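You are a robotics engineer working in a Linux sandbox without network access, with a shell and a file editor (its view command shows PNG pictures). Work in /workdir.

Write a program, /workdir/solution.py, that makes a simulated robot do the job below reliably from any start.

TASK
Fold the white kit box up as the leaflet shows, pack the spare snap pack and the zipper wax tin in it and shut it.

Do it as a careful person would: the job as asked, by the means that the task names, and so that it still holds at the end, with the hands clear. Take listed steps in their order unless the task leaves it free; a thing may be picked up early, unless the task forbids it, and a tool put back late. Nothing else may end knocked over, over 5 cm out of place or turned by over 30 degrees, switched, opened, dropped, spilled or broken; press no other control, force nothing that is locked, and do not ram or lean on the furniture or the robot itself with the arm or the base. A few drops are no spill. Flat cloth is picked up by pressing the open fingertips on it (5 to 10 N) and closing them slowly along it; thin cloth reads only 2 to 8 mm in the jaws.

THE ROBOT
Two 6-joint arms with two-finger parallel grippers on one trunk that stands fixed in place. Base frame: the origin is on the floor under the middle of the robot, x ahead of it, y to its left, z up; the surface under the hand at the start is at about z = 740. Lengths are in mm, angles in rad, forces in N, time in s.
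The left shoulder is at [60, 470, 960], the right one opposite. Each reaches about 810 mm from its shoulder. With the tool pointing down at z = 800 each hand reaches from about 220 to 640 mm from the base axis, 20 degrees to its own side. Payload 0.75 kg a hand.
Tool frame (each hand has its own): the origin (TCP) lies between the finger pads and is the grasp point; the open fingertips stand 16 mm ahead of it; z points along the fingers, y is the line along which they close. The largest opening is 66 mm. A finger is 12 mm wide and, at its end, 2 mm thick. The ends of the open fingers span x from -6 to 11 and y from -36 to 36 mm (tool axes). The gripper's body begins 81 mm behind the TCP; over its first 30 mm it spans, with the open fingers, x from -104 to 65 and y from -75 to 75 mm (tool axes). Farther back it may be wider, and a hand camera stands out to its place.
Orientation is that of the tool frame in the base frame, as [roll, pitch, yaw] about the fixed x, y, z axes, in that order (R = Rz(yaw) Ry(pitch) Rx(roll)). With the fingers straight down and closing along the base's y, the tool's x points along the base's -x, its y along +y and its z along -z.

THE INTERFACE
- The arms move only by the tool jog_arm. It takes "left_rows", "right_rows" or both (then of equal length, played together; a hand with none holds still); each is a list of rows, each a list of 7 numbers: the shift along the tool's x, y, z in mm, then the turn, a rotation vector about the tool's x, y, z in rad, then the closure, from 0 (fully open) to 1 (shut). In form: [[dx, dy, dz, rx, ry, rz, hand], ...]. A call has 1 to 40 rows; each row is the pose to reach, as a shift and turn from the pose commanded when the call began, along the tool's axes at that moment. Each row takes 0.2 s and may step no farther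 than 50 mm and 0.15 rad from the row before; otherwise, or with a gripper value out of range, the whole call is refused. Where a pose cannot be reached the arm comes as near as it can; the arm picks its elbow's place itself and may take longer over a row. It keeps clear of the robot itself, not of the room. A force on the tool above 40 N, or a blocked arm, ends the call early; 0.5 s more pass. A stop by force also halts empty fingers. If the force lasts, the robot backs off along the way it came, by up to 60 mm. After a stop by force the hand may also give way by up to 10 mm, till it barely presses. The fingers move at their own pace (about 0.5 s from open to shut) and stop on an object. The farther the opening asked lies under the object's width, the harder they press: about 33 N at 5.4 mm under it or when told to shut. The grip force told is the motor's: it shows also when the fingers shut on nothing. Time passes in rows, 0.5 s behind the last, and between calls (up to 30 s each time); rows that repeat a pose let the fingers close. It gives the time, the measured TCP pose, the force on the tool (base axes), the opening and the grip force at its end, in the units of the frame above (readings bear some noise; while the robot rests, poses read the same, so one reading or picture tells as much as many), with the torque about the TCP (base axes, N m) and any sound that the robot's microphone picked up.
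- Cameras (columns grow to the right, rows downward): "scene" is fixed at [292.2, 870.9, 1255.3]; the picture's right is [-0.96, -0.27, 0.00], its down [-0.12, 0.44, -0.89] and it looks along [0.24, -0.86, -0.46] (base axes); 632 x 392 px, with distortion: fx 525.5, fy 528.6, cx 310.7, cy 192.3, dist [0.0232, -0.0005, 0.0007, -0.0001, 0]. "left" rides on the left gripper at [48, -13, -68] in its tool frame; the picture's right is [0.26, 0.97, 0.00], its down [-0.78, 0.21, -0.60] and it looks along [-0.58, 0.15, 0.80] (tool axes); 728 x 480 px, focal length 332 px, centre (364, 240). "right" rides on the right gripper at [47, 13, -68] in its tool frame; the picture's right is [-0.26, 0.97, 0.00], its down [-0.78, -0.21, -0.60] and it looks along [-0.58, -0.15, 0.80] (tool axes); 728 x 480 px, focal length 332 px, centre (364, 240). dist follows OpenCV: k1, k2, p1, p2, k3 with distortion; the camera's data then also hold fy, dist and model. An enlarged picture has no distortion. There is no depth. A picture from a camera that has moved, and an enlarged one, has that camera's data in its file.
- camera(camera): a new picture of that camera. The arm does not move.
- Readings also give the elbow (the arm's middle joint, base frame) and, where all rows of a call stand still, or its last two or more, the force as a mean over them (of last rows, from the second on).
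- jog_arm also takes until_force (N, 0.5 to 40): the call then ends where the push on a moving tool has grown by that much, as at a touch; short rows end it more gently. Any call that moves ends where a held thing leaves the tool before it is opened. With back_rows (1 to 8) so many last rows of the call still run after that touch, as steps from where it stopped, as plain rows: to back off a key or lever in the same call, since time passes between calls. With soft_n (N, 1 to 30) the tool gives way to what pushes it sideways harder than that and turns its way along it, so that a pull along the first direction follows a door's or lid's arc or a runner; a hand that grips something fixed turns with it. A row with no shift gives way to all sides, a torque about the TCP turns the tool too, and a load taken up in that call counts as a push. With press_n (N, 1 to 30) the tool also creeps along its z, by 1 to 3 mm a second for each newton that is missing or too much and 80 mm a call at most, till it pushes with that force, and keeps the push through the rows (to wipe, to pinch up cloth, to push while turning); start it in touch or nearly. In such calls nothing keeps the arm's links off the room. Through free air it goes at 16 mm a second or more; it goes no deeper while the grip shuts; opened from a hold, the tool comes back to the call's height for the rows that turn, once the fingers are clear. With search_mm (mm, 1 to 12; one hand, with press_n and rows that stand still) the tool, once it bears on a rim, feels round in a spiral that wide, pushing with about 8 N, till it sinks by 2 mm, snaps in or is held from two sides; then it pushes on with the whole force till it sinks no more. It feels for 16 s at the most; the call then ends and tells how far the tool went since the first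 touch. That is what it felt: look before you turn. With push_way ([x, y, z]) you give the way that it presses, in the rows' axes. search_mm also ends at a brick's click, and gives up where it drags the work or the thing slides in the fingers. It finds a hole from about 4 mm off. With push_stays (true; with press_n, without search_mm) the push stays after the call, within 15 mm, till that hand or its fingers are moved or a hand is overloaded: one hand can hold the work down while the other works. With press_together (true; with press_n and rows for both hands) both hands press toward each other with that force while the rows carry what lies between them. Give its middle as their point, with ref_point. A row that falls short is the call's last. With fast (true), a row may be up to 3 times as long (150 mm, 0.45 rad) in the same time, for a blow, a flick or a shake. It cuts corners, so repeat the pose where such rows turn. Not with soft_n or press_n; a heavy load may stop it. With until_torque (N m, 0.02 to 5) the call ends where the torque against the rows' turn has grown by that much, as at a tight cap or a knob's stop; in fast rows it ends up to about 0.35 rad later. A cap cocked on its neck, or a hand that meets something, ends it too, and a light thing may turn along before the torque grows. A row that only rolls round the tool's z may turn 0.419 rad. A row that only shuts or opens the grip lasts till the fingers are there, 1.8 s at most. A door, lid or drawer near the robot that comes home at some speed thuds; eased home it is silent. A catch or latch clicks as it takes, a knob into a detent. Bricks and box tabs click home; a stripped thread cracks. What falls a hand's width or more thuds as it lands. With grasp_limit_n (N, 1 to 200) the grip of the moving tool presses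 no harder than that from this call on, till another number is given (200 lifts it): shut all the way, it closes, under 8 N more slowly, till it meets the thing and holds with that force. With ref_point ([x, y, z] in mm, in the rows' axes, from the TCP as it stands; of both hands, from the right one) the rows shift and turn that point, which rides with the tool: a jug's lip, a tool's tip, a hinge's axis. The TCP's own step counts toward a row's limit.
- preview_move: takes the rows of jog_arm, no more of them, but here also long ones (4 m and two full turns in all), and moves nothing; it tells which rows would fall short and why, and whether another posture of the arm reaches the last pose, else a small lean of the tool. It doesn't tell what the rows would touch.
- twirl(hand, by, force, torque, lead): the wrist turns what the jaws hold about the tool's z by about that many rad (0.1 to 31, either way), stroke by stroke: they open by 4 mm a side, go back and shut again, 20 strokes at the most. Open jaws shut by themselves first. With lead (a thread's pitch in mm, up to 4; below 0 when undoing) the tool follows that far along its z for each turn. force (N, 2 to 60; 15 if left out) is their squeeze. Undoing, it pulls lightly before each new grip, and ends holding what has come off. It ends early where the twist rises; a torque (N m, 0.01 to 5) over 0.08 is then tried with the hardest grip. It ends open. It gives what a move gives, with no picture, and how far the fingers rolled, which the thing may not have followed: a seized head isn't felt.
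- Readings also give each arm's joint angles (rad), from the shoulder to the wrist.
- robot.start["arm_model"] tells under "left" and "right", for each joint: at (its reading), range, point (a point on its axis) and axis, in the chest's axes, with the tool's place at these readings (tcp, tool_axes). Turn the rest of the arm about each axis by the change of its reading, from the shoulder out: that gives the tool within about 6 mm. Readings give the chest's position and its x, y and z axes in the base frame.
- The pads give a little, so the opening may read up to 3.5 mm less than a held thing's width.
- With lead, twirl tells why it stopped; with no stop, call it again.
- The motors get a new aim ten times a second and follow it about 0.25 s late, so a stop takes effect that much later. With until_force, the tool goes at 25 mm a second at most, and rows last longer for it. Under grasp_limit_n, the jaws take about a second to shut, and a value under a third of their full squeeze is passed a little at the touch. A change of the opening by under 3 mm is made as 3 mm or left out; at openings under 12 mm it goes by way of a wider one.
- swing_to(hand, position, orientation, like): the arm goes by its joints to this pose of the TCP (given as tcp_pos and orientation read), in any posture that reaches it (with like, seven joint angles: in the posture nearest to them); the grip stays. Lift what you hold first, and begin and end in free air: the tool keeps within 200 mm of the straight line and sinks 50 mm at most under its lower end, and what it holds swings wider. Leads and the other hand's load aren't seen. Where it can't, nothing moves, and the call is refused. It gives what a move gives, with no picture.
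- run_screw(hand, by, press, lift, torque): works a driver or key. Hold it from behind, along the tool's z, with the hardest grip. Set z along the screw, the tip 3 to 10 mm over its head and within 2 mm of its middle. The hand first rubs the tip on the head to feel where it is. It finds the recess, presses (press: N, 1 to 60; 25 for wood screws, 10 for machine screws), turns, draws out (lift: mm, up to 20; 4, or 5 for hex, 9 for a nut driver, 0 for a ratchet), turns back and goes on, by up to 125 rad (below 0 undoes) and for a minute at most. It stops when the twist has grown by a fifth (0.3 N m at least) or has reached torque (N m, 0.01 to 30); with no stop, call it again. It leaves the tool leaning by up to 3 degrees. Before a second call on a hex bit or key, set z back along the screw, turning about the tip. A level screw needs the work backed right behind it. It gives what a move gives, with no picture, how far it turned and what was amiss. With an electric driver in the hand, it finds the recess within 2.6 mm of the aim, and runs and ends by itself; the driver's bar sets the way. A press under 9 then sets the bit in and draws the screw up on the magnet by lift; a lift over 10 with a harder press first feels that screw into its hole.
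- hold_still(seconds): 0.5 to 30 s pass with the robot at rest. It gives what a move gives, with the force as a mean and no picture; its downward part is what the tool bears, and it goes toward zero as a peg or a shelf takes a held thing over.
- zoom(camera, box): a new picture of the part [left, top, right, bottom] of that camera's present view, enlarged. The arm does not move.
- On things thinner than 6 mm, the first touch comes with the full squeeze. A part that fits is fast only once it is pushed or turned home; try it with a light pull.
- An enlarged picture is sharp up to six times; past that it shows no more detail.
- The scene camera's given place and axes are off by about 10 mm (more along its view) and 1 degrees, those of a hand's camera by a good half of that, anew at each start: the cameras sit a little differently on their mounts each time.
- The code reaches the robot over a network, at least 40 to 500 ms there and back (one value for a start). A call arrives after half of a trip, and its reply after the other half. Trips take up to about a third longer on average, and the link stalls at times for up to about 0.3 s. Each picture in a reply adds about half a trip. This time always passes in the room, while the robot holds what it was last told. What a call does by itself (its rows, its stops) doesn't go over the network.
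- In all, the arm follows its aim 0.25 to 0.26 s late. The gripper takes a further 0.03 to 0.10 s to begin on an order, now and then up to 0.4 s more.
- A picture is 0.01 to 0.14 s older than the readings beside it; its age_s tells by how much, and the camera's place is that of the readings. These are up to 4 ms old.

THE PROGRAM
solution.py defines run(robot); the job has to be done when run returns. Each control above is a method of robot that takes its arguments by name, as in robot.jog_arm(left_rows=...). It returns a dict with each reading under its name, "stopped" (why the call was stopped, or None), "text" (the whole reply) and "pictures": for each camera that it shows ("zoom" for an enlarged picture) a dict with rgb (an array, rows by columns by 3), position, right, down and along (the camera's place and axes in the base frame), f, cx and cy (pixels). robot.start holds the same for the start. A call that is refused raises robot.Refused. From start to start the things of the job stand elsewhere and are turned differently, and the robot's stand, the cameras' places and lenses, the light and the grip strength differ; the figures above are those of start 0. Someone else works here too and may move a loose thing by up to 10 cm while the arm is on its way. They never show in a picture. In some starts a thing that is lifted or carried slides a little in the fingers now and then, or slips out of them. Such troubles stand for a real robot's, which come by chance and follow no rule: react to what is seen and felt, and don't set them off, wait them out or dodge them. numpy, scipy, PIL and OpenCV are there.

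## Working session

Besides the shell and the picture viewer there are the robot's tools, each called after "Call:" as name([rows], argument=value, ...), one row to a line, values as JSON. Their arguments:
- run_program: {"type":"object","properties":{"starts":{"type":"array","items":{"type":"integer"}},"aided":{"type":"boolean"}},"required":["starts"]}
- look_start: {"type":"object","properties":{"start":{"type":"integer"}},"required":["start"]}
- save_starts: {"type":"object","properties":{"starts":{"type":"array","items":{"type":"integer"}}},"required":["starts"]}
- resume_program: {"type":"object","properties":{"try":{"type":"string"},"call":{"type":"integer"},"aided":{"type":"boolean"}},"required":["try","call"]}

Start 0 reads:
time_s: 0.0
left_tcp_pos: [348.3, 63.2, 998.8]
left_orientation: [3.129, -0.009, 3.14]
left_ft_force: [-0.1, 0.2, 0.7]
left_torque: [-0.03, -0.01, 0.01]
left_finger_gap: 66.0
left_finger_force: 0.0
left_joint angles: [0.953, 0.524, 0.0, 1.019, 0.0, 1.614, 0.951]
left_elbow: [176.9, 305.9, 1190.0]
right_tcp_pos: [307.2, -176.9, 1070.3]
right_orientation: [-3.133, -0.005, 3.141]
right_ft_force: [-0.6, -0.2, -0.3]
right_torque: [0.0, -0.02, -0.01]
right_finger_gap: 66.0
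right_finger_force: 0.1
right_joint angles: [0.871, 0.089, 0.0, 1.428, 0.0, 1.637, 0.869]
right_elbow: [115.2, -404.1, 1253.9]
chest position: [-0.1, -0.0, 960.1]
chest axes: [[1.0, -0.0004, 0.0], [0.0004, 1.0, 0.0], [0.0, 0.0, 1.0]]
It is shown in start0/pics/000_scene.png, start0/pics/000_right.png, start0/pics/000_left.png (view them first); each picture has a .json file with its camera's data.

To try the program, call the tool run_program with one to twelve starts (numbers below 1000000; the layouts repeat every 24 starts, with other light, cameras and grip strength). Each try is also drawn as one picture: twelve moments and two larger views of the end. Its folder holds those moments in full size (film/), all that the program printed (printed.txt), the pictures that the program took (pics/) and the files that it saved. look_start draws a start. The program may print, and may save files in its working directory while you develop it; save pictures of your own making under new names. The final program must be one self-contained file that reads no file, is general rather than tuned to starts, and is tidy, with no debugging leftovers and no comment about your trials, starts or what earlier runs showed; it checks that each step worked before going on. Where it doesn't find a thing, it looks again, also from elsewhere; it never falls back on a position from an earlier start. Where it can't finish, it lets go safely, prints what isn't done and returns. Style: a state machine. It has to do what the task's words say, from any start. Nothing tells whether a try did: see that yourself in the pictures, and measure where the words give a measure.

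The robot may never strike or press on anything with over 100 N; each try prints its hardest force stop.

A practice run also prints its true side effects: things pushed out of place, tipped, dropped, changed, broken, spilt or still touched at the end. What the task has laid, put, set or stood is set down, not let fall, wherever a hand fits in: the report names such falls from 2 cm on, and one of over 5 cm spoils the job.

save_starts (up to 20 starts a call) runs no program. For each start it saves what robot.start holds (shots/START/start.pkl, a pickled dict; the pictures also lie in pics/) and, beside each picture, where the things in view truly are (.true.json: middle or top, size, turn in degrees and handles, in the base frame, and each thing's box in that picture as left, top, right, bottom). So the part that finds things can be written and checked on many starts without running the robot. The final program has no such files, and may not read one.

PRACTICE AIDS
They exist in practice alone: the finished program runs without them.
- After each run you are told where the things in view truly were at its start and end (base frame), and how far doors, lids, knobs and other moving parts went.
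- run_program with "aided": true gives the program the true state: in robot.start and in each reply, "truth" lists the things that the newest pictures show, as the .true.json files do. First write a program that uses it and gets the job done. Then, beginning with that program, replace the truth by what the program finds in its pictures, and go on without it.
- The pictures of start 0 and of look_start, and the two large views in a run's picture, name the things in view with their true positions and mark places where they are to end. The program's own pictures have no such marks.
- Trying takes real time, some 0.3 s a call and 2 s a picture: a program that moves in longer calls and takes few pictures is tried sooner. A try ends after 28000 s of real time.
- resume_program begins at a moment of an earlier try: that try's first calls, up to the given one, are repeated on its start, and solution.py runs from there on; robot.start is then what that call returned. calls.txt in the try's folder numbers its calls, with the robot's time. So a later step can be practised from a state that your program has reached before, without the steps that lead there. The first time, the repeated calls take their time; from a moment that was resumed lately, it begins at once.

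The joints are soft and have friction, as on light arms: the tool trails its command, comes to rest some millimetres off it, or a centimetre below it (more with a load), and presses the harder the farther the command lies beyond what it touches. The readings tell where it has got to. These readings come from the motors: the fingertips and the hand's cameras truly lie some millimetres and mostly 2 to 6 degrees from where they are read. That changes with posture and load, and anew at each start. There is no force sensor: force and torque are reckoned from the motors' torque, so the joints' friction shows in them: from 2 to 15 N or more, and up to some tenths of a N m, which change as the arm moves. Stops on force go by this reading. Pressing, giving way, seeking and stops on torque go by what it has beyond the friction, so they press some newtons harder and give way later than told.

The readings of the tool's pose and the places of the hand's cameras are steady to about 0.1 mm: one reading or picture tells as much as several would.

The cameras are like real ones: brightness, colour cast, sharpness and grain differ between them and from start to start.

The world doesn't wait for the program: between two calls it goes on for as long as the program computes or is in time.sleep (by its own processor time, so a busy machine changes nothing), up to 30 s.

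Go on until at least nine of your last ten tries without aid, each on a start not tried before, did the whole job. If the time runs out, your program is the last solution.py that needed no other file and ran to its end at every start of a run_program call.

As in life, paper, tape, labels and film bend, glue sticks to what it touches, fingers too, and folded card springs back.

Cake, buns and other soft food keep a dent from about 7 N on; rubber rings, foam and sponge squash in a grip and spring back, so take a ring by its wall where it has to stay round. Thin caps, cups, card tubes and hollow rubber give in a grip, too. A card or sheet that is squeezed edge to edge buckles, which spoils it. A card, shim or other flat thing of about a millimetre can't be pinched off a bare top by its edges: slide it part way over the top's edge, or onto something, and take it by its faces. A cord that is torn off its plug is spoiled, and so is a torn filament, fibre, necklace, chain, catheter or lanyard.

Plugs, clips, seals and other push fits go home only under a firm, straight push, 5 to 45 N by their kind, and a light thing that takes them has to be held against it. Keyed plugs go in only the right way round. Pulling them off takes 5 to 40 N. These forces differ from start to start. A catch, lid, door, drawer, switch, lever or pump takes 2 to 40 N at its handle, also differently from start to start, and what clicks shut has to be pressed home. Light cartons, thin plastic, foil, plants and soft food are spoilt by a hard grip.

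```bash
cd /workdir; ls -laR . | head -50; cat start0/pics/*.json; nproc; free -g; python3 -V
```

```text
.:
total 16
drwxr-xr-x  4 agent agent 4096 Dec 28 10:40 .
drwxr-xr-x 22 root  root  4096 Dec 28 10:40 ..
drwxr-xr-x  2 agent agent 4096 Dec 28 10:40 pics
drwxr-xr-x  3 agent agent 4096 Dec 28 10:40 start0

./pics:
total 8
drwxr-xr-x 2 agent agent 4096 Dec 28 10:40 .
drwxr-xr-x 4 agent agent 4096 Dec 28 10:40 ..

./start0:
total 12
drwxr-xr-x 3 agent agent 4096 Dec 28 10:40 .
drwxr-xr-x 4 agent agent 4096 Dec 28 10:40 ..
drwxr-xr-x 2 agent agent 4096 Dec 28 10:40 pics

./start0/pics:
total 1144
drwxr-xr-x 2 agent agent   4096 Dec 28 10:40 .
drwxr-xr-x 3 agent agent   4096 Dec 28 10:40 ..
-rw-r--r-- 1 agent agent    192 Jan  1  1970 000_left.json
-rw-r--r-- 1 agent agent 399702 Jan  1  1970 000_left.png
-rw-r--r-- 1 agent agent    199 Jan  1  1970 000_right.json
-rw-r--r-- 1 agent agent 399144 Jan  1  1970 000_right.png
-rw-r--r-- 1 agent agent    275 Jan  1  1970 000_scene.json
-rw-r--r-- 1 agent agent 345491 Jan  1  1970 000_scene.png
{"position": [301.3, 50.1, 1066.1], "right": [-0.2551, 0.9668, 0.0142], "down": [0.78, 0.1971, 0.594], "along": [0.5715, 0.1625, -0.8043], "f": 331.6, "cx": 364.0, "cy": 240.0, "age_s": 0.041}{"position": [259.6, -162.8, 1137.8], "right": [0.2552, 0.9668, -0.0084], "down": [0.7786, -0.2003, 0.5947], "along": [0.5733, -0.1583, -0.8039], "f": 331.6, "cx": 364.0, "cy": 240.0, "age_s": 0.031}{"position": [292.2, 870.9, 1255.3], "right": [-0.9643, -0.265, 0.0], "down": [-0.1207, 0.4392, -0.8903], "along": [0.2359, -0.8585, -0.4554], "f": 525.5, "cx": 310.7, "cy": 192.3, "fy": 528.6, "dist": [0.0232, -0.0005, 0.0007, -0.0001, 0], "model": "radial", "age_s": 0.026}2
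               total        used        free      shared  buff/cache   available
Mem:               3           0           3           0           0           3
Swap:              0           0           0
Python 3.13.15
```

View /workdir/start0/pics/000_scene.png

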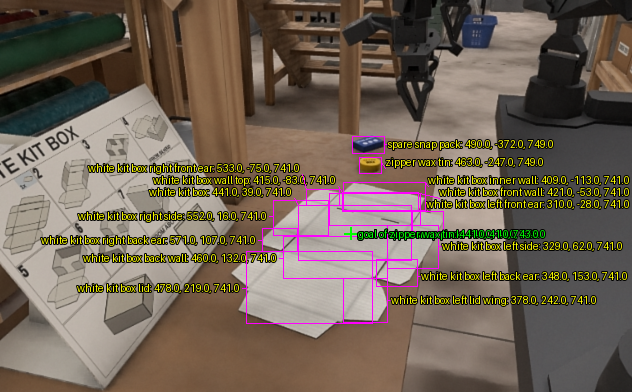

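View /workdir/start0/pics/000_right.png

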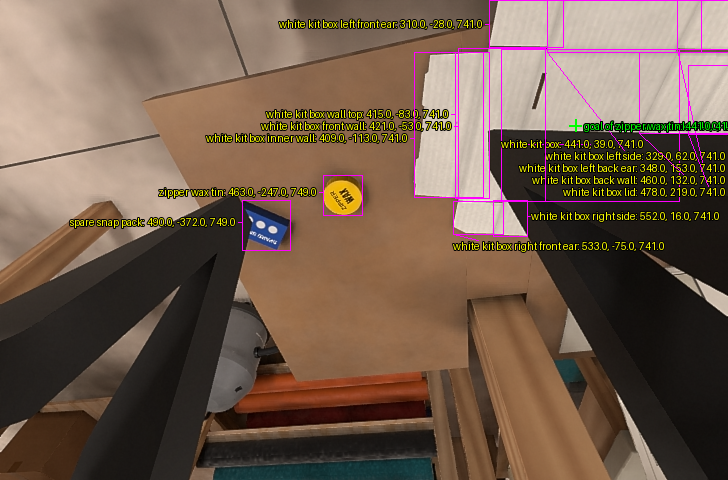

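View /workdir/start0/pics/000_left.png

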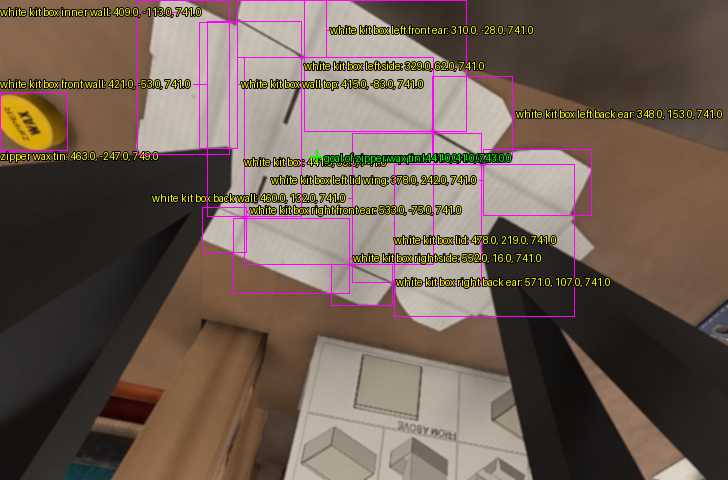

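Call:
save_starts(starts=[0,1,2,3,4,5,6,7,8,9,10,11])

```text
shots/0: start.pkl, pics/000_scene.true.json, pics/000_right.true.json, pics/000_left.true.json
shots/1: start.pkl, pics/000_scene.true.json, pics/000_right.true.json, pics/000_left.true.json
shots/2: start.pkl, pics/000_scene.true.json, pics/000_right.true.json, pics/000_left.true.json
shots/3: start.pkl, pics/000_scene.true.json, pics/000_right.true.json, pics/000_left.true.json
shots/4: start.pkl, pics/000_scene.true.json, pics/000_right.true.json, pics/000_left.true.json
shots/5: start.pkl, pics/000_scene.true.json, pics/000_right.true.json, pics/000_left.true.json
shots/6: start.pkl, pics/000_scene.true.json, pics/000_right.true.json, pics/000_left.true.json
shots/7: start.pkl, pics/000_scene.true.json, pics/000_right.true.json, pics/000_left.true.json
shots/8: start.pkl, pics/000_scene.true.json, pics/000_right.true.json, pics/000_left.true.json
shots/9: start.pkl, pics/000_scene.true.json, pics/000_right.true.json, pics/000_left.true.json
shots/10: start.pkl, pics/000_scene.true.json, pics/000_right.true.json, pics/000_left.true.json
shots/11: start.pkl, pics/000_scene.true.json, pics/000_right.true.json, pics/000_left.true.json
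```

Call:
look_start(start=1)

```text
time_s: 0.0
left_tcp_pos: [354.3, 9.8, 1014.5]
left_orientation: [3.131, -0.009, 3.138]
left_ft_force: [1.3, -0.4, 0.1]
left_torque: [0.08, 0.07, -0.01]
left_finger_gap: 65.9
left_finger_force: 0.1
left_joint angles: [1.0, 0.883, 0.0, 0.314, 0.003, 1.958, 0.998]
left_elbow: [206.0, 243.1, 1104.8]
right_tcp_pos: [343.2, -321.5, 1043.8]
right_orientation: [-3.136, -0.007, -3.141]
right_ft_force: [-0.8, 0.4, -0.5]
right_torque: [0.03, -0.04, -0.03]
right_finger_gap: 65.9
right_finger_force: 0.2
right_joint angles: [0.483, -0.122, 0.0, 1.765, 0.0, 1.508, 0.482]
right_elbow: [80.0, -460.1, 1264.9]
chest position: [0.1, 0.0, 959.9]
chest axes: [[1.0, -0.0004, 0.0], [0.0004, 1.0, 0.0], [0.0, 0.0, 1.0]]
pictures: runs/002_start1/pics/000_scene.png, runs/002_start1/pics/000_right.png, runs/002_start1/pics/000_left.png
```

```bash
cd /workdir; ls -R shots/0 runs; cat shots/0/pics/000_scene.true.json; echo; python3 -c "
import pickle
d=pickle.load(open('shots/0/start.pkl','rb'))
for k,v in d.items():
    if k=='pictures':
        for c,p in v.items(): print(c,{a:(b if a!='rgb' else b.shape) for a,b in p.items()})
    else: print(k,repr(v))
"; pip list 2>/dev/null
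```

```text
runs:
002_start1

runs/002_start1:
pics

runs/002_start1/pics:
000_left.json
000_left.png
000_right.json
000_right.png
000_scene.json
000_scene.png

shots/0:
pics
start.pkl

shots/0/pics:
000_left.json
000_left.png
000_left.true.json
000_right.json
000_right.png
000_right.true.json
000_scene.json
000_scene.png
000_scene.true.json
{"time_s": 0.0, "things": [{"name": "white kit box", "centre": [441.0, 39.0, 741.0], "size": [173.0, 133.0, 3.0], "yaw": -12.0, "tilt": 0, "foot_top_z": [740.0, 743.0], "box": [298, 205, 411, 260]}, {"name": "spare snap pack", "centre": [490.0, -372.0, 749.0], "size": [68.0, 46.0, 18.0], "yaw": -129.0, "tilt": 0, "foot_top_z": [740.0, 758.0], "box": [352, 136, 384, 153]}, {"name": "white kit box inside", "top": [441.0, 41.0, 743.0], "size": [146.0, 96.0], "yaw": -12.0}, {"name": "zipper wax tin", "centre": [463.0, -247.0, 749.0], "size": [50.0, 50.0, 18.0], "yaw": -159.0, "tilt": 0, "foot_top_z": [740.0, 758.0], "box": [359, 157, 381, 173]}, {"name": "white kit box left side", "centre": [329.0, 62.0, 741.0], "moves": "turns", "axis": [0.2, 0.98, 0.0], "pivot": [356.0, 57.0, 741.0], "now": -0.0, "shut_open": [90.0, 0.0], "box": [387, 225, 438, 268]}, {"name": "white kit box left back ear", "centre": [348.0, 153.0, 741.0], "handles": [[363.0, 173.0, 741.0]], "moves": "turns", "axis": [0.98, -0.2, 0.0], "pivot": [341.0, 124.0, 741.0], "now": 0.0, "shut_open": [90.0, 0.0], "box": [376, 259, 417, 286]}, {"name": "white kit box left front ear", "centre": [310.0, -28.0, 741.0], "handles": [[316.0, -53.0, 741.0]], "moves": "turns", "axis": [-0.98, 0.2, 0.0], "pivot": [315.0, 1.0, 741.0], "now": -0.0, "shut_open": [90.0, 0.0], "box": [412, 211, 443, 231]}, {"name": "white kit box back wall", "centre": [460.0, 132.0, 741.0], "moves": "turns",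 "axis": [0.98, -0.2, 0.0], "pivot": [454.0, 104.0, 741.0], "now": -0.0, "shut_open": [90.0, 0.0], "box": [283, 236, 387, 278]}, {"name": "white kit box front wall", "centre": [421.0, -53.0, 741.0], "moves": "turns", "axis": [-0.98, 0.2, 0.0], "pivot": [427.0, -26.0, 741.0], "now": -0.0, "shut_open": [90.0, 0.0], "box": [329, 193, 420, 225]}, {"name": "white kit box wall top", "centre": [415.0, -83.0, 741.0], "moves": "turns", "axis": [-0.98, 0.2, 0.0], "pivot": [416.0, -80.0, 741.0], "now": -0.0, "shut_open": [90.0, 0.0], "box": [342, 192, 418, 211]}, {"name": "white kit box left lid wing", "centre": [378.0, 242.0, 741.0], "handles": [[363.0, 259.0, 741.0]], "moves": "turns", "axis": [0.2, 0.98, 0.0], "pivot": [398.0, 235.0, 741.0], "now": 0.0, "shut_open": [90.0, 0.0], "box": [343, 278, 387, 322]}, {"name": "white kit box inner wall", "centre": [409.0, -113.0, 741.0], "handles": [[405.0, -132.0, 741.0]], "moves": "turns", "axis": [-0.98, 0.2, 0.0], "pivot": [415.0, -87.0, 741.0], "now": -0.0, "shut_open": [90.0, 0.0], "box": [343, 182, 425, 210]}, {"name": "white kit box lid", "centre": [478.0, 219.0, 741.0], "moves": "turns", "axis": [0.98, -0.2, 0.0], "pivot": [465.0, 158.0, 741.0], "now": 0.0, "shut_open": [90.0, 0.0], "box": [246, 251, 372, 323]}, {"name": "white kit box right side", "centre": [552.0, 16.0, 741.0], "moves": "turns", "axis": [-0.2, -0.98, 0.0], "pivot": [525.0, 22.0, 741.0], "now": 0.0, "shut_open": [90.0, 0.0], "box": [273, 200, 328, 235]}, {"name": "white kit box right back ear", "centre": [571.0, 107.0, 741.0], "handles": [[571.0, 130.0, 741.0]], "moves": "turns", "axis": [0.98, -0.2, 0.0], "pivot": [566.0, 78.0, 741.0], "now": 0.0, "shut_open": [90.0, 0.0], "box": [262, 228, 297, 251]}, {"name": "white kit box right front ear", "centre": [533.0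, -75.0, 741.0], "handles": [[525.0, -96.0, 741.0]], "moves": "turns", "axis": [-0.98, 0.2, 0.0], "pivot": [540.0, -46.0, 741.0], "now": -0.0, "shut_open": [90.0, 0.0], "box": [306, 189, 339, 205]}]}
stopped None
text 'time_s: 0.0\nleft_tcp_pos: [348.3, 63.2, 998.8]\nleft_orientation: [3.129, -0.009, 3.14]\nleft_ft_force: [-0.1, 0.2, 0.7]\nleft_torque: [-0.03, -0.01, 0.01]\nleft_finger_gap: 66.0\nleft_finger_force: 0.0\nleft_joint angles: [0.953, 0.524, 0.0, 1.019, 0.0, 1.614, 0.951]\nleft_elbow: [176.9, 305.9, 1190.0]\nright_tcp_pos: [307.2, -176.9, 1070.3]\nright_orientation: [-3.133, -0.005, 3.141]\nright_ft_force: [-0.6, -0.2, -0.3]\nright_torque: [0.0, -0.02, -0.01]\nright_finger_gap: 66.0\nright_finger_force: 0.1\nright_joint angles: [0.871, 0.089, 0.0, 1.428, 0.0, 1.637, 0.869]\nright_elbow: [115.2, -404.1, 1253.9]\nchest position: [-0.1, -0.0, 960.1]\nchest axes: [[1.0, -0.0004, 0.0], [0.0004, 1.0, 0.0], [0.0, 0.0, 1.0]]'
time_s 0.0
left_tcp_pos [348.3, 63.2, 998.8]
left_orientation [3.129, -0.009, 3.14]
left_ft_force [-0.1, 0.2, 0.7]
left_torque [-0.03, -0.01, 0.01]
left_finger_gap 66.0
left_finger_force 0.0
left_joint angles [0.953, 0.524, 0.0, 1.019, 0.0, 1.614, 0.951]
left_elbow [176.9, 305.9, 1190.0]
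right_tcp_pos [307.2, -176.9, 1070.3]
right_orientation [-3.133, -0.005, 3.141]
right_ft_force [-0.6, -0.2, -0.3]
right_torque [0.0, -0.02, -0.01]
right_finger_gap 66.0
right_finger_force 0.1
right_joint angles [0.871, 0.089, 0.0, 1.428, 0.0, 1.637, 0.869]
right_elbow [115.2, -404.1, 1253.9]
chest position [-0.1, -0.0, 960.1]
chest axes [[1.0, -0.0004, 0.0], [0.0004, 1.0, 0.0], [0.0, 0.0, 1.0]]
scene {'position': array([ 292.2,  870.9, 1255.3]), 'right': array([-0.9643, -0.265 ,  0.    ]), 'down': array([-0.1207,  0.4392, -0.8903]), 'along': array([ 0.2359, -0.8585, -0.4554]), 'f': 525.5, 'cx': 310.7, 'cy': 192.3, 'fy': 528.6, 'dist': array([ 0.0232, -0.0005,  0.0007, -0.0001,  0.    ]), 'model': 'radial', 'age_s': 0.026, 'rgb': (392, 632, 3)}
right {'position': array([ 259.6, -162.8, 1137.8]), 'right': array([ 0.2552,  0.9668, -0.0084]), 'down': array([ 0.7786, -0.2003,  0.5947]), 'along': array([ 0.5733, -0.1583, -0.8039]), 'f': 331.6, 'cx': 364.0, 'cy': 240.0, 'age_s': 0.031, 'rgb': (480, 728, 3)}
left {'position': array([ 301.3,   50.1, 1066.1]), 'right': array([-0.2551,  0.9668,  0.0142]), 'down': array([0.78  , 0.1971, 0.594 ]), 'along': array([ 0.5715,  0.1625, -0.8043]), 'f': 331.6, 'cx': 364.0, 'cy': 240.0, 'age_s': 0.041, 'rgb': (480, 728, 3)}
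arm_model {'left': {'at': [0.95365, 0.5229, 0.0, 1.01945, 0.00035, 1.61408, 0.95173], 'range': [[-3.05433, 3.05433], [-1.81514, 1.22173], [0.0, 0.0], [0.03491, 3.10669], [-3.05433, 3.05433], [-1.8326, 2.19911], [-3.05433, 3.05433]], 'point': [[60.0, 470.0, -48.0], [60.0, 470.0, 0.0], [60.0, 470.0, 0.0], [176.5, 305.8, 230.2], [292.2, 142.7, 235.9], [350.1, 61.2, 238.7], [349.1, 62.4, 134.0]], 'axis': [[0.0, 0.0, -1.0], [0.8156, 0.5787, 0.0], [0.0, 0.0, 0.0], [0.8156, 0.5787, 0.0], [-0.5784, 0.8152, -0.0285], [0.8156, 0.5787, -0.0003], [0.0089, -0.0119, 0.9999]], 'slides': [False, False, False, False, False, False, False], 'tcp': [348.4, 63.6, 39.0], 'tool_axes': [[-1.0, 0.0011, 0.0081], [0.0012, 0.9999, 0.0119], [-0.0081, 0.0119, -0.9999]]}, 'right': {'at': [0.8704, 0.08866, 0.0, 1.42698, -0.0007, 1.63677, 0.86882], 'range': [[-3.05433, 3.05433], [-1.81514, 1.22173], [0.0, 0.0], [0.03491, 3.10669], [-3.05433, 3.05433], [-1.8326, 2.19911], [-3.05433, 3.05433]], 'point': [[60.0, -470.0, -48.1], [60.0, -470.0, 0.0], [60.0, -470.0, 0.0], [115.4, -404.3, 293.5], [244.1, -251.6, 304.6], [308.4, -175.3, 310.1], [307.7, -176.2, 205.3]], 'axis': [[0.0, 0.0, 1.0], [-0.7646, 0.6445, 0.0], [0.0, 0.0, 0.0], [-0.7646, 0.6445, 0.0], [0.6435, 0.7635, 0.0551], [-0.7646, 0.6445, -0.0007], [-0.0064, -0.0087, -0.9999]], 'slides': [False, False, False, False, False, False, False], 'tcp': [307.2, -177.0, 110.3], 'tool_axes': [[-1.0, -0.0008, 0.0056], [-0.0009, 1.0, -0.0087], [-0.0056, -0.0087, -0.9999]]}}
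```

View /workdir/runs/002_start1/pics/000_scene.png

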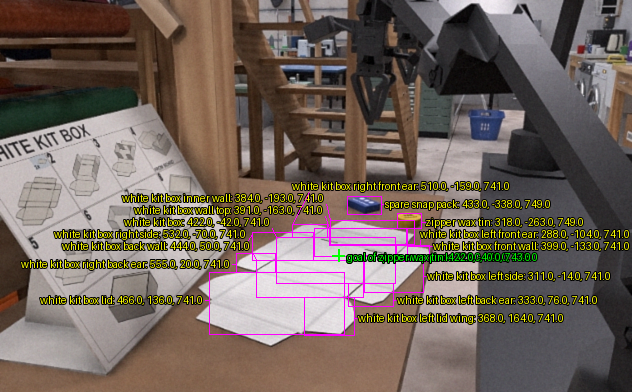

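Call:
save_starts(starts=[12,13,14,15,16,17,18,19,20,21,22,23])

```text
shots/12: start.pkl, pics/000_scene.true.json, pics/000_right.true.json, pics/000_left.true.json
shots/13: start.pkl, pics/000_scene.true.json, pics/000_right.true.json, pics/000_left.true.json
shots/14: start.pkl, pics/000_scene.true.json, pics/000_right.true.json, pics/000_left.true.json
shots/15: start.pkl, pics/000_scene.true.json, pics/000_right.true.json, pics/000_left.true.json
shots/16: start.pkl, pics/000_scene.true.json, pics/000_right.true.json, pics/000_left.true.json
shots/17: start.pkl, pics/000_scene.true.json, pics/000_right.true.json, pics/000_left.true.json
shots/18: start.pkl, pics/000_scene.true.json, pics/000_right.true.json, pics/000_left.true.json
shots/19: start.pkl, pics/000_scene.true.json, pics/000_right.true.json, pics/000_left.true.json
shots/20: start.pkl, pics/000_scene.true.json, pics/000_right.true.json, pics/000_left.true.json
shots/21: start.pkl, pics/000_scene.true.json, pics/000_right.true.json, pics/000_left.true.json
shots/22: start.pkl, pics/000_scene.true.json, pics/000_right.true.json, pics/000_left.true.json
shots/23: start.pkl, pics/000_scene.true.json, pics/000_right.true.json, pics/000_left.true.json
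```

```bash
cd /workdir; python3 -c "
import json,pickle,glob
for s in range(24):
    T={}
    for c in ['scene','left','right']:
        for t in json.load(open(f'shots/{s}/pics/000_{c}.true.json'))['things']: T[t['name']]=t
    d=pickle.load(open(f'shots/{s}/start.pkl','rb'))
    print(s,[(n[:12],t['centre'],t['size'],t['yaw']) for n,t in T.items() if 'size' in t and 'centre' in t], d['scene']['position'] if 'scene' in d else d['pictures']['scene']['position'])
    if s==0:
        for n,t in T.items(): print(t)
"
python3 -c "
from PIL import Image
W=Image.new('RGB',(632*3,392*4))
for k in range(2):
  for i in range(12):
    W.paste(Image.open(f'/workdir/shots/{k*12+i}/pics/000_scene.png'),((i%3)*632,(i//3)*392))
  W.save(f'/workdir/pics/all{k}.png')
"
```

```text
0 [('white kit bo', [441.0, 39.0, 741.0], [173.0, 133.0, 3.0], -12.0), ('spare snap p', [490.0, -372.0, 749.0], [68.0, 46.0, 18.0], -129.0), ('zipper wax t', [463.0, -247.0, 749.0], [50.0, 50.0, 18.0], -159.0)] [ 292.2  870.9 1255.3]
{'name': 'white kit box', 'centre': [441.0, 39.0, 741.0], 'size': [173.0, 133.0, 3.0], 'yaw': -12.0, 'tilt': 0, 'foot_top_z': [740.0, 743.0], 'box': [501, 49, 679, 201]}
{'name': 'spare snap pack', 'centre': [490.0, -372.0, 749.0], 'size': [68.0, 46.0, 18.0], 'yaw': -129.0, 'tilt': 0, 'foot_top_z': [740.0, 758.0], 'box': [242, 200, 290, 250]}
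{'name': 'white kit box inside', 'top': [441.0, 41.0, 743.0], 'size': [146.0, 96.0], 'yaw': -12.0}
{'name': 'zipper wax tin', 'centre': [463.0, -247.0, 749.0], 'size': [50.0, 50.0, 18.0], 'yaw': -159.0, 'tilt': 0, 'foot_top_z': [740.0, 758.0], 'box': [323, 175, 362, 215]}
{'name': 'white kit box left side', 'centre': [329.0, 62.0, 741.0], 'moves': 'turns', 'axis': [0.2, 0.98, 0.0], 'pivot': [356.0, 57.0, 741.0], 'now': -0.0, 'shut_open': [90.0, 0.0], 'box': [547, 0, 701, 52]}
{'name': 'white kit box left back ear', 'centre': [348.0, 153.0, 741.0], 'handles': [[363.0, 173.0, 741.0]], 'moves': 'turns', 'axis': [0.98, -0.2, 0.0], 'pivot': [341.0, 124.0, 741.0], 'now': 0.0, 'shut_open': [90.0, 0.0], 'box': [677, 0, 728, 49]}
{'name': 'white kit box left front ear', 'centre': [310.0, -28.0, 741.0], 'handles': [[316.0, -53.0, 741.0]], 'moves': 'turns', 'axis': [-0.98, 0.2, 0.0], 'pivot': [315.0, 1.0, 741.0], 'now': -0.0, 'shut_open': [90.0, 0.0], 'box': [489, 0, 563, 47]}
{'name': 'white kit box back wall', 'centre': [460.0, 132.0, 741.0], 'moves': 'turns', 'axis': [0.98, -0.2, 0.0], 'pivot': [454.0, 104.0, 741.0], 'now': -0.0, 'shut_open': [90.0, 0.0], 'box': [639, 52, 728, 133]}
{'name': 'white kit box front wall', 'centre': [421.0, -53.0, 741.0], 'moves': 'turns', 'axis': [-0.98, 0.2, 0.0], 'pivot': [427.0, -26.0, 741.0], 'now': -0.0, 'shut_open': [90.0, 0.0], 'box': [458, 48, 545, 201]}
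{'name': 'white kit box wall top', 'centre': [415.0, -83.0, 741.0], 'moves': 'turns', 'axis': [-0.98, 0.2, 0.0], 'pivot': [416.0, -80.0, 741.0], 'now': -0.0, 'shut_open': [90.0, 0.0], 'box': [455, 52, 489, 198]}
{'name': 'white kit box left lid wing', 'centre': [378.0, 242.0, 741.0], 'handles': [[363.0, 259.0, 741.0]], 'moves': 'turns', 'axis': [0.2, 0.98, 0.0], 'pivot': [398.0, 235.0, 741.0], 'now': 0.0, 'shut_open': [90.0, 0.0]}
{'name': 'white kit box inner wall', 'centre': [409.0, -113.0, 741.0], 'handles': [[405.0, -132.0, 741.0]], 'moves': 'turns', 'axis': [-0.98, 0.2, 0.0], 'pivot': [415.0, -87.0, 741.0], 'now': -0.0, 'shut_open': [90.0, 0.0], 'box': [414, 52, 483, 197]}
{'name': 'white kit box lid', 'centre': [478.0, 219.0, 741.0], 'moves': 'turns', 'axis': [0.98, -0.2, 0.0], 'pivot': [465.0, 158.0, 741.0], 'now': 0.0, 'shut_open': [90.0, 0.0], 'box': [688, 65, 728, 134]}
{'name': 'white kit box right side', 'centre': [552.0, 16.0, 741.0], 'moves': 'turns', 'axis': [-0.2, -0.98, 0.0], 'pivot': [525.0, 22.0, 741.0], 'now': 0.0, 'shut_open': [90.0, 0.0], 'box': [493, 200, 527, 236]}
{'name': 'white kit box right back ear', 'centre': [571.0, 107.0, 741.0], 'handles': [[571.0, 130.0, 741.0]], 'moves': 'turns', 'axis': [0.98, -0.2, 0.0], 'pivot': [566.0, 78.0, 741.0], 'now': 0.0, 'shut_open': [90.0, 0.0]}
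{'name': 'white kit box right front ear', 'centre': [533.0, -75.0, 741.0], 'handles': [[525.0, -96.0, 741.0]], 'moves': 'turns', 'axis': [-0.98, 0.2, 0.0], 'pivot': [540.0, -46.0, 741.0], 'now': -0.0, 'shut_open': [90.0, 0.0], 'box': [453, 201, 503, 234]}
1 [('white kit bo', [422.0, -42.0, 741.0], [173.0, 133.0, 3.0], -14.0), ('spare snap p', [433.0, -338.0, 749.0], [68.0, 46.0, 18.0], -40.0), ('zipper wax t', [318.0, -263.0, 749.0], [50.0, 50.0, 18.0], 31.0)] [ 202.9  809.7 1116.9]
2 [('white kit bo', [448.0, 65.0, 741.0], [173.0, 133.0, 3.0], 35.0), ('spare snap p', [404.0, -247.0, 749.0], [68.0, 46.0, 18.0], 80.0), ('zipper wax t', [316.0, -220.0, 749.0], [50.0, 50.0, 18.0], -74.0)] [ 244.5  888.8 1183.8]
3 [('white kit bo', [427.0, 3.0, 741.0], [173.0, 133.0, 3.0], -2.0), ('spare snap p', [462.0, -292.0, 749.0], [68.0, 46.0, 18.0], 83.0), ('zipper wax t', [380.0, -239.0, 749.0], [50.0, 50.0, 18.0], -59.0)] [ 216.8  839.1 1145.7]
4 [('white kit bo', [414.0, 114.0, 741.0], [173.0, 133.0, 3.0], 136.0), ('spare snap p', [573.0, -359.0, 749.0], [68.0, 46.0, 18.0], -75.0), ('zipper wax t', [341.0, -246.0, 749.0], [50.0, 50.0, 18.0], -121.0)] [ 193.6 -882.1 1150.4]
5 [('white kit bo', [453.0, -7.0, 741.0], [173.0, 133.0, 3.0], 18.0), ('spare snap p', [487.0, -234.0, 749.0], [68.0, 46.0, 18.0], 82.0), ('zipper wax t', [332.0, -231.0, 749.0], [50.0, 50.0, 18.0], -173.0)] [ 157.8  828.5 1188.2]
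6 [('white kit bo', [477.0, -48.0, 741.0], [173.0, 133.0, 3.0], 25.0), ('spare snap p', [430.0, -284.0, 749.0], [68.0, 46.0, 18.0], 138.0), ('zipper wax t', [322.0, -243.0, 749.0], [50.0, 50.0, 18.0], 75.0)] [  91.3  798.8 1242. ]
7 [('white kit bo', [447.0, -22.0, 741.0], [173.0, 133.0, 3.0], 21.0), ('spare snap p', [451.0, -282.0, 749.0], [68.0, 46.0, 18.0], -133.0), ('zipper wax t', [341.0, -242.0, 749.0], [50.0, 50.0, 18.0], 56.0)] [ 188.7  770.4 1239.4]
8 [('white kit bo', [432.0, -19.0, 741.0], [173.0, 133.0, 3.0], 21.0), ('spare snap p', [602.0, -225.0, 749.0], [68.0, 46.0, 18.0], -41.0), ('zipper wax t', [359.0, -261.0, 749.0], [50.0, 50.0, 18.0], 1.0)] [  35.6 -794.9 1199.6]
9 [('white kit bo', [453.0, 70.0, 741.0], [173.0, 133.0, 3.0], 13.0), ('spare snap p', [429.0, -223.0, 749.0], [68.0, 46.0, 18.0], -169.0), ('zipper wax t', [336.0, -224.0, 749.0], [50.0, 50.0, 18.0], 113.0)] [ 142.1  918.1 1102.4]
10 [('white kit bo', [435.0, 42.0, 741.0], [173.0, 133.0, 3.0], 2.0), ('spare snap p', [668.0, -241.0, 749.0], [68.0, 46.0, 18.0], -91.0), ('zipper wax t', [519.0, -252.0, 749.0], [50.0, 50.0, 18.0], 139.0)] [ 121.6 -732.1 1085.4]
11 [('white kit bo', [400.0, 32.0, 741.0], [173.0, 133.0, 3.0], -29.0), ('spare snap p', [554.0, -212.0, 749.0], [68.0, 46.0, 18.0], -9.0), ('zipper wax t', [381.0, -226.0, 749.0], [50.0, 50.0, 18.0], -29.0)] [ 234.9 -721.3 1219.8]
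12 [('white kit bo', [410.0, 29.0, 741.0], [173.0, 133.0, 3.0], 11.0), ('spare snap p', [527.0, -258.0, 749.0], [68.0, 46.0, 18.0], -147.0), ('zipper wax t', [430.0, -288.0, 749.0], [50.0, 50.0, 18.0], -105.0)] [ 146.1  825.4 1082.9]
13 [('white kit bo', [435.0, -34.0, 741.0], [173.0, 133.0, 3.0], 34.0), ('spare snap p', [550.0, -249.0, 749.0], [68.0, 46.0, 18.0], 149.0), ('zipper wax t', [443.0, -270.0, 749.0], [50.0, 50.0, 18.0], 52.0)] [ 139.4 -779.  1040.5]
14 [('white kit bo', [416.0, 293.0, 741.0], [173.0, 133.0, 3.0], 67.0), ('spare snap p', [585.0, 110.0, 749.0], [68.0, 46.0, 18.0], -9.0), ('zipper wax t', [437.0, 85.0, 749.0], [50.0, 50.0, 18.0], -76.0), ('kit box leaf', [440.0, 625.0, 873.0], [420.0, 193.0, 265.0], -38.0)] [ 688.4 -512.9 1097.4]
15 [('white kit bo', [457.0, 19.0, 741.0], [173.0, 133.0, 3.0], 12.0), ('spare snap p', [515.0, -270.0, 749.0], [68.0, 46.0, 18.0], -14.0), ('zipper wax t', [335.0, -247.0, 749.0], [50.0, 50.0, 18.0], 66.0)] [ 277.5  827.7 1156.9]
16 [('white kit bo', [424.0, 148.0, 741.0], [173.0, 133.0, 3.0], 150.0), ('spare snap p', [529.0, -242.0, 749.0], [68.0, 46.0, 18.0], 49.0), ('zipper wax t', [436.0, -319.0, 749.0], [50.0, 50.0, 18.0], 28.0)] [ 199.6  838.  1209.4]
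17 [('white kit bo', [457.0, 62.0, 741.0], [173.0, 133.0, 3.0], -16.0), ('spare snap p', [411.0, -301.0, 749.0], [68.0, 46.0, 18.0], 143.0), ('zipper wax t', [359.0, -210.0, 749.0], [50.0, 50.0, 18.0], -154.0)] [  72.6 1162.1 1382.7]
18 [('white kit bo', [465.0, 27.0, 741.0], [173.0, 133.0, 3.0], 9.0), ('spare snap p', [661.0, -192.0, 749.0], [68.0, 46.0, 18.0], 100.0), ('zipper wax t', [526.0, -216.0, 749.0], [50.0, 50.0, 18.0], 169.0)] [  54.9  733.7 1146.9]
19 [('white kit bo', [416.0, -7.0, 741.0], [173.0, 133.0, 3.0], 6.0), ('spare snap p', [344.0, -257.0, 749.0], [68.0, 46.0, 18.0], -98.0), ('zipper wax t', [450.0, -261.0, 749.0], [50.0, 50.0, 18.0], 97.0)] [ 166.4  834.9 1152.6]
20 [('white kit bo', [463.0, 6.0, 741.0], [173.0, 133.0, 3.0], 1.0), ('spare snap p', [494.0, -266.0, 749.0], [68.0, 46.0, 18.0], 61.0), ('zipper wax t', [401.0, -258.0, 749.0], [50.0, 50.0, 18.0], 152.0)] [ 281.3  940.  1140. ]
21 [('white kit bo', [441.0, 42.0, 741.0], [173.0, 133.0, 3.0], -13.0), ('spare snap p', [396.0, -218.0, 749.0], [68.0, 46.0, 18.0], -30.0), ('zipper wax t', [664.0, -131.0, 749.0], [50.0, 50.0, 18.0], -124.0)] [ 284.8  867.3 1182.4]
22 [('white kit bo', [370.0, -21.0, 741.0], [173.0, 133.0, 3.0], -6.0), ('spare snap p', [547.0, -222.0, 749.0], [68.0, 46.0, 18.0], -143.0), ('zipper wax t', [456.0, -292.0, 749.0], [50.0, 50.0, 18.0], 74.0)] [ 276.   930.9 1132.2]
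23 [('white kit bo', [456.0, 131.0, 741.0], [173.0, 133.0, 3.0], 9.0), ('spare snap p', [547.0, -240.0, 749.0], [68.0, 46.0, 18.0], -179.0), ('zipper wax t', [397.0, -219.0, 749.0], [50.0, 50.0, 18.0], 29.0)] [ -41.3 1119.6 1411.1]
```

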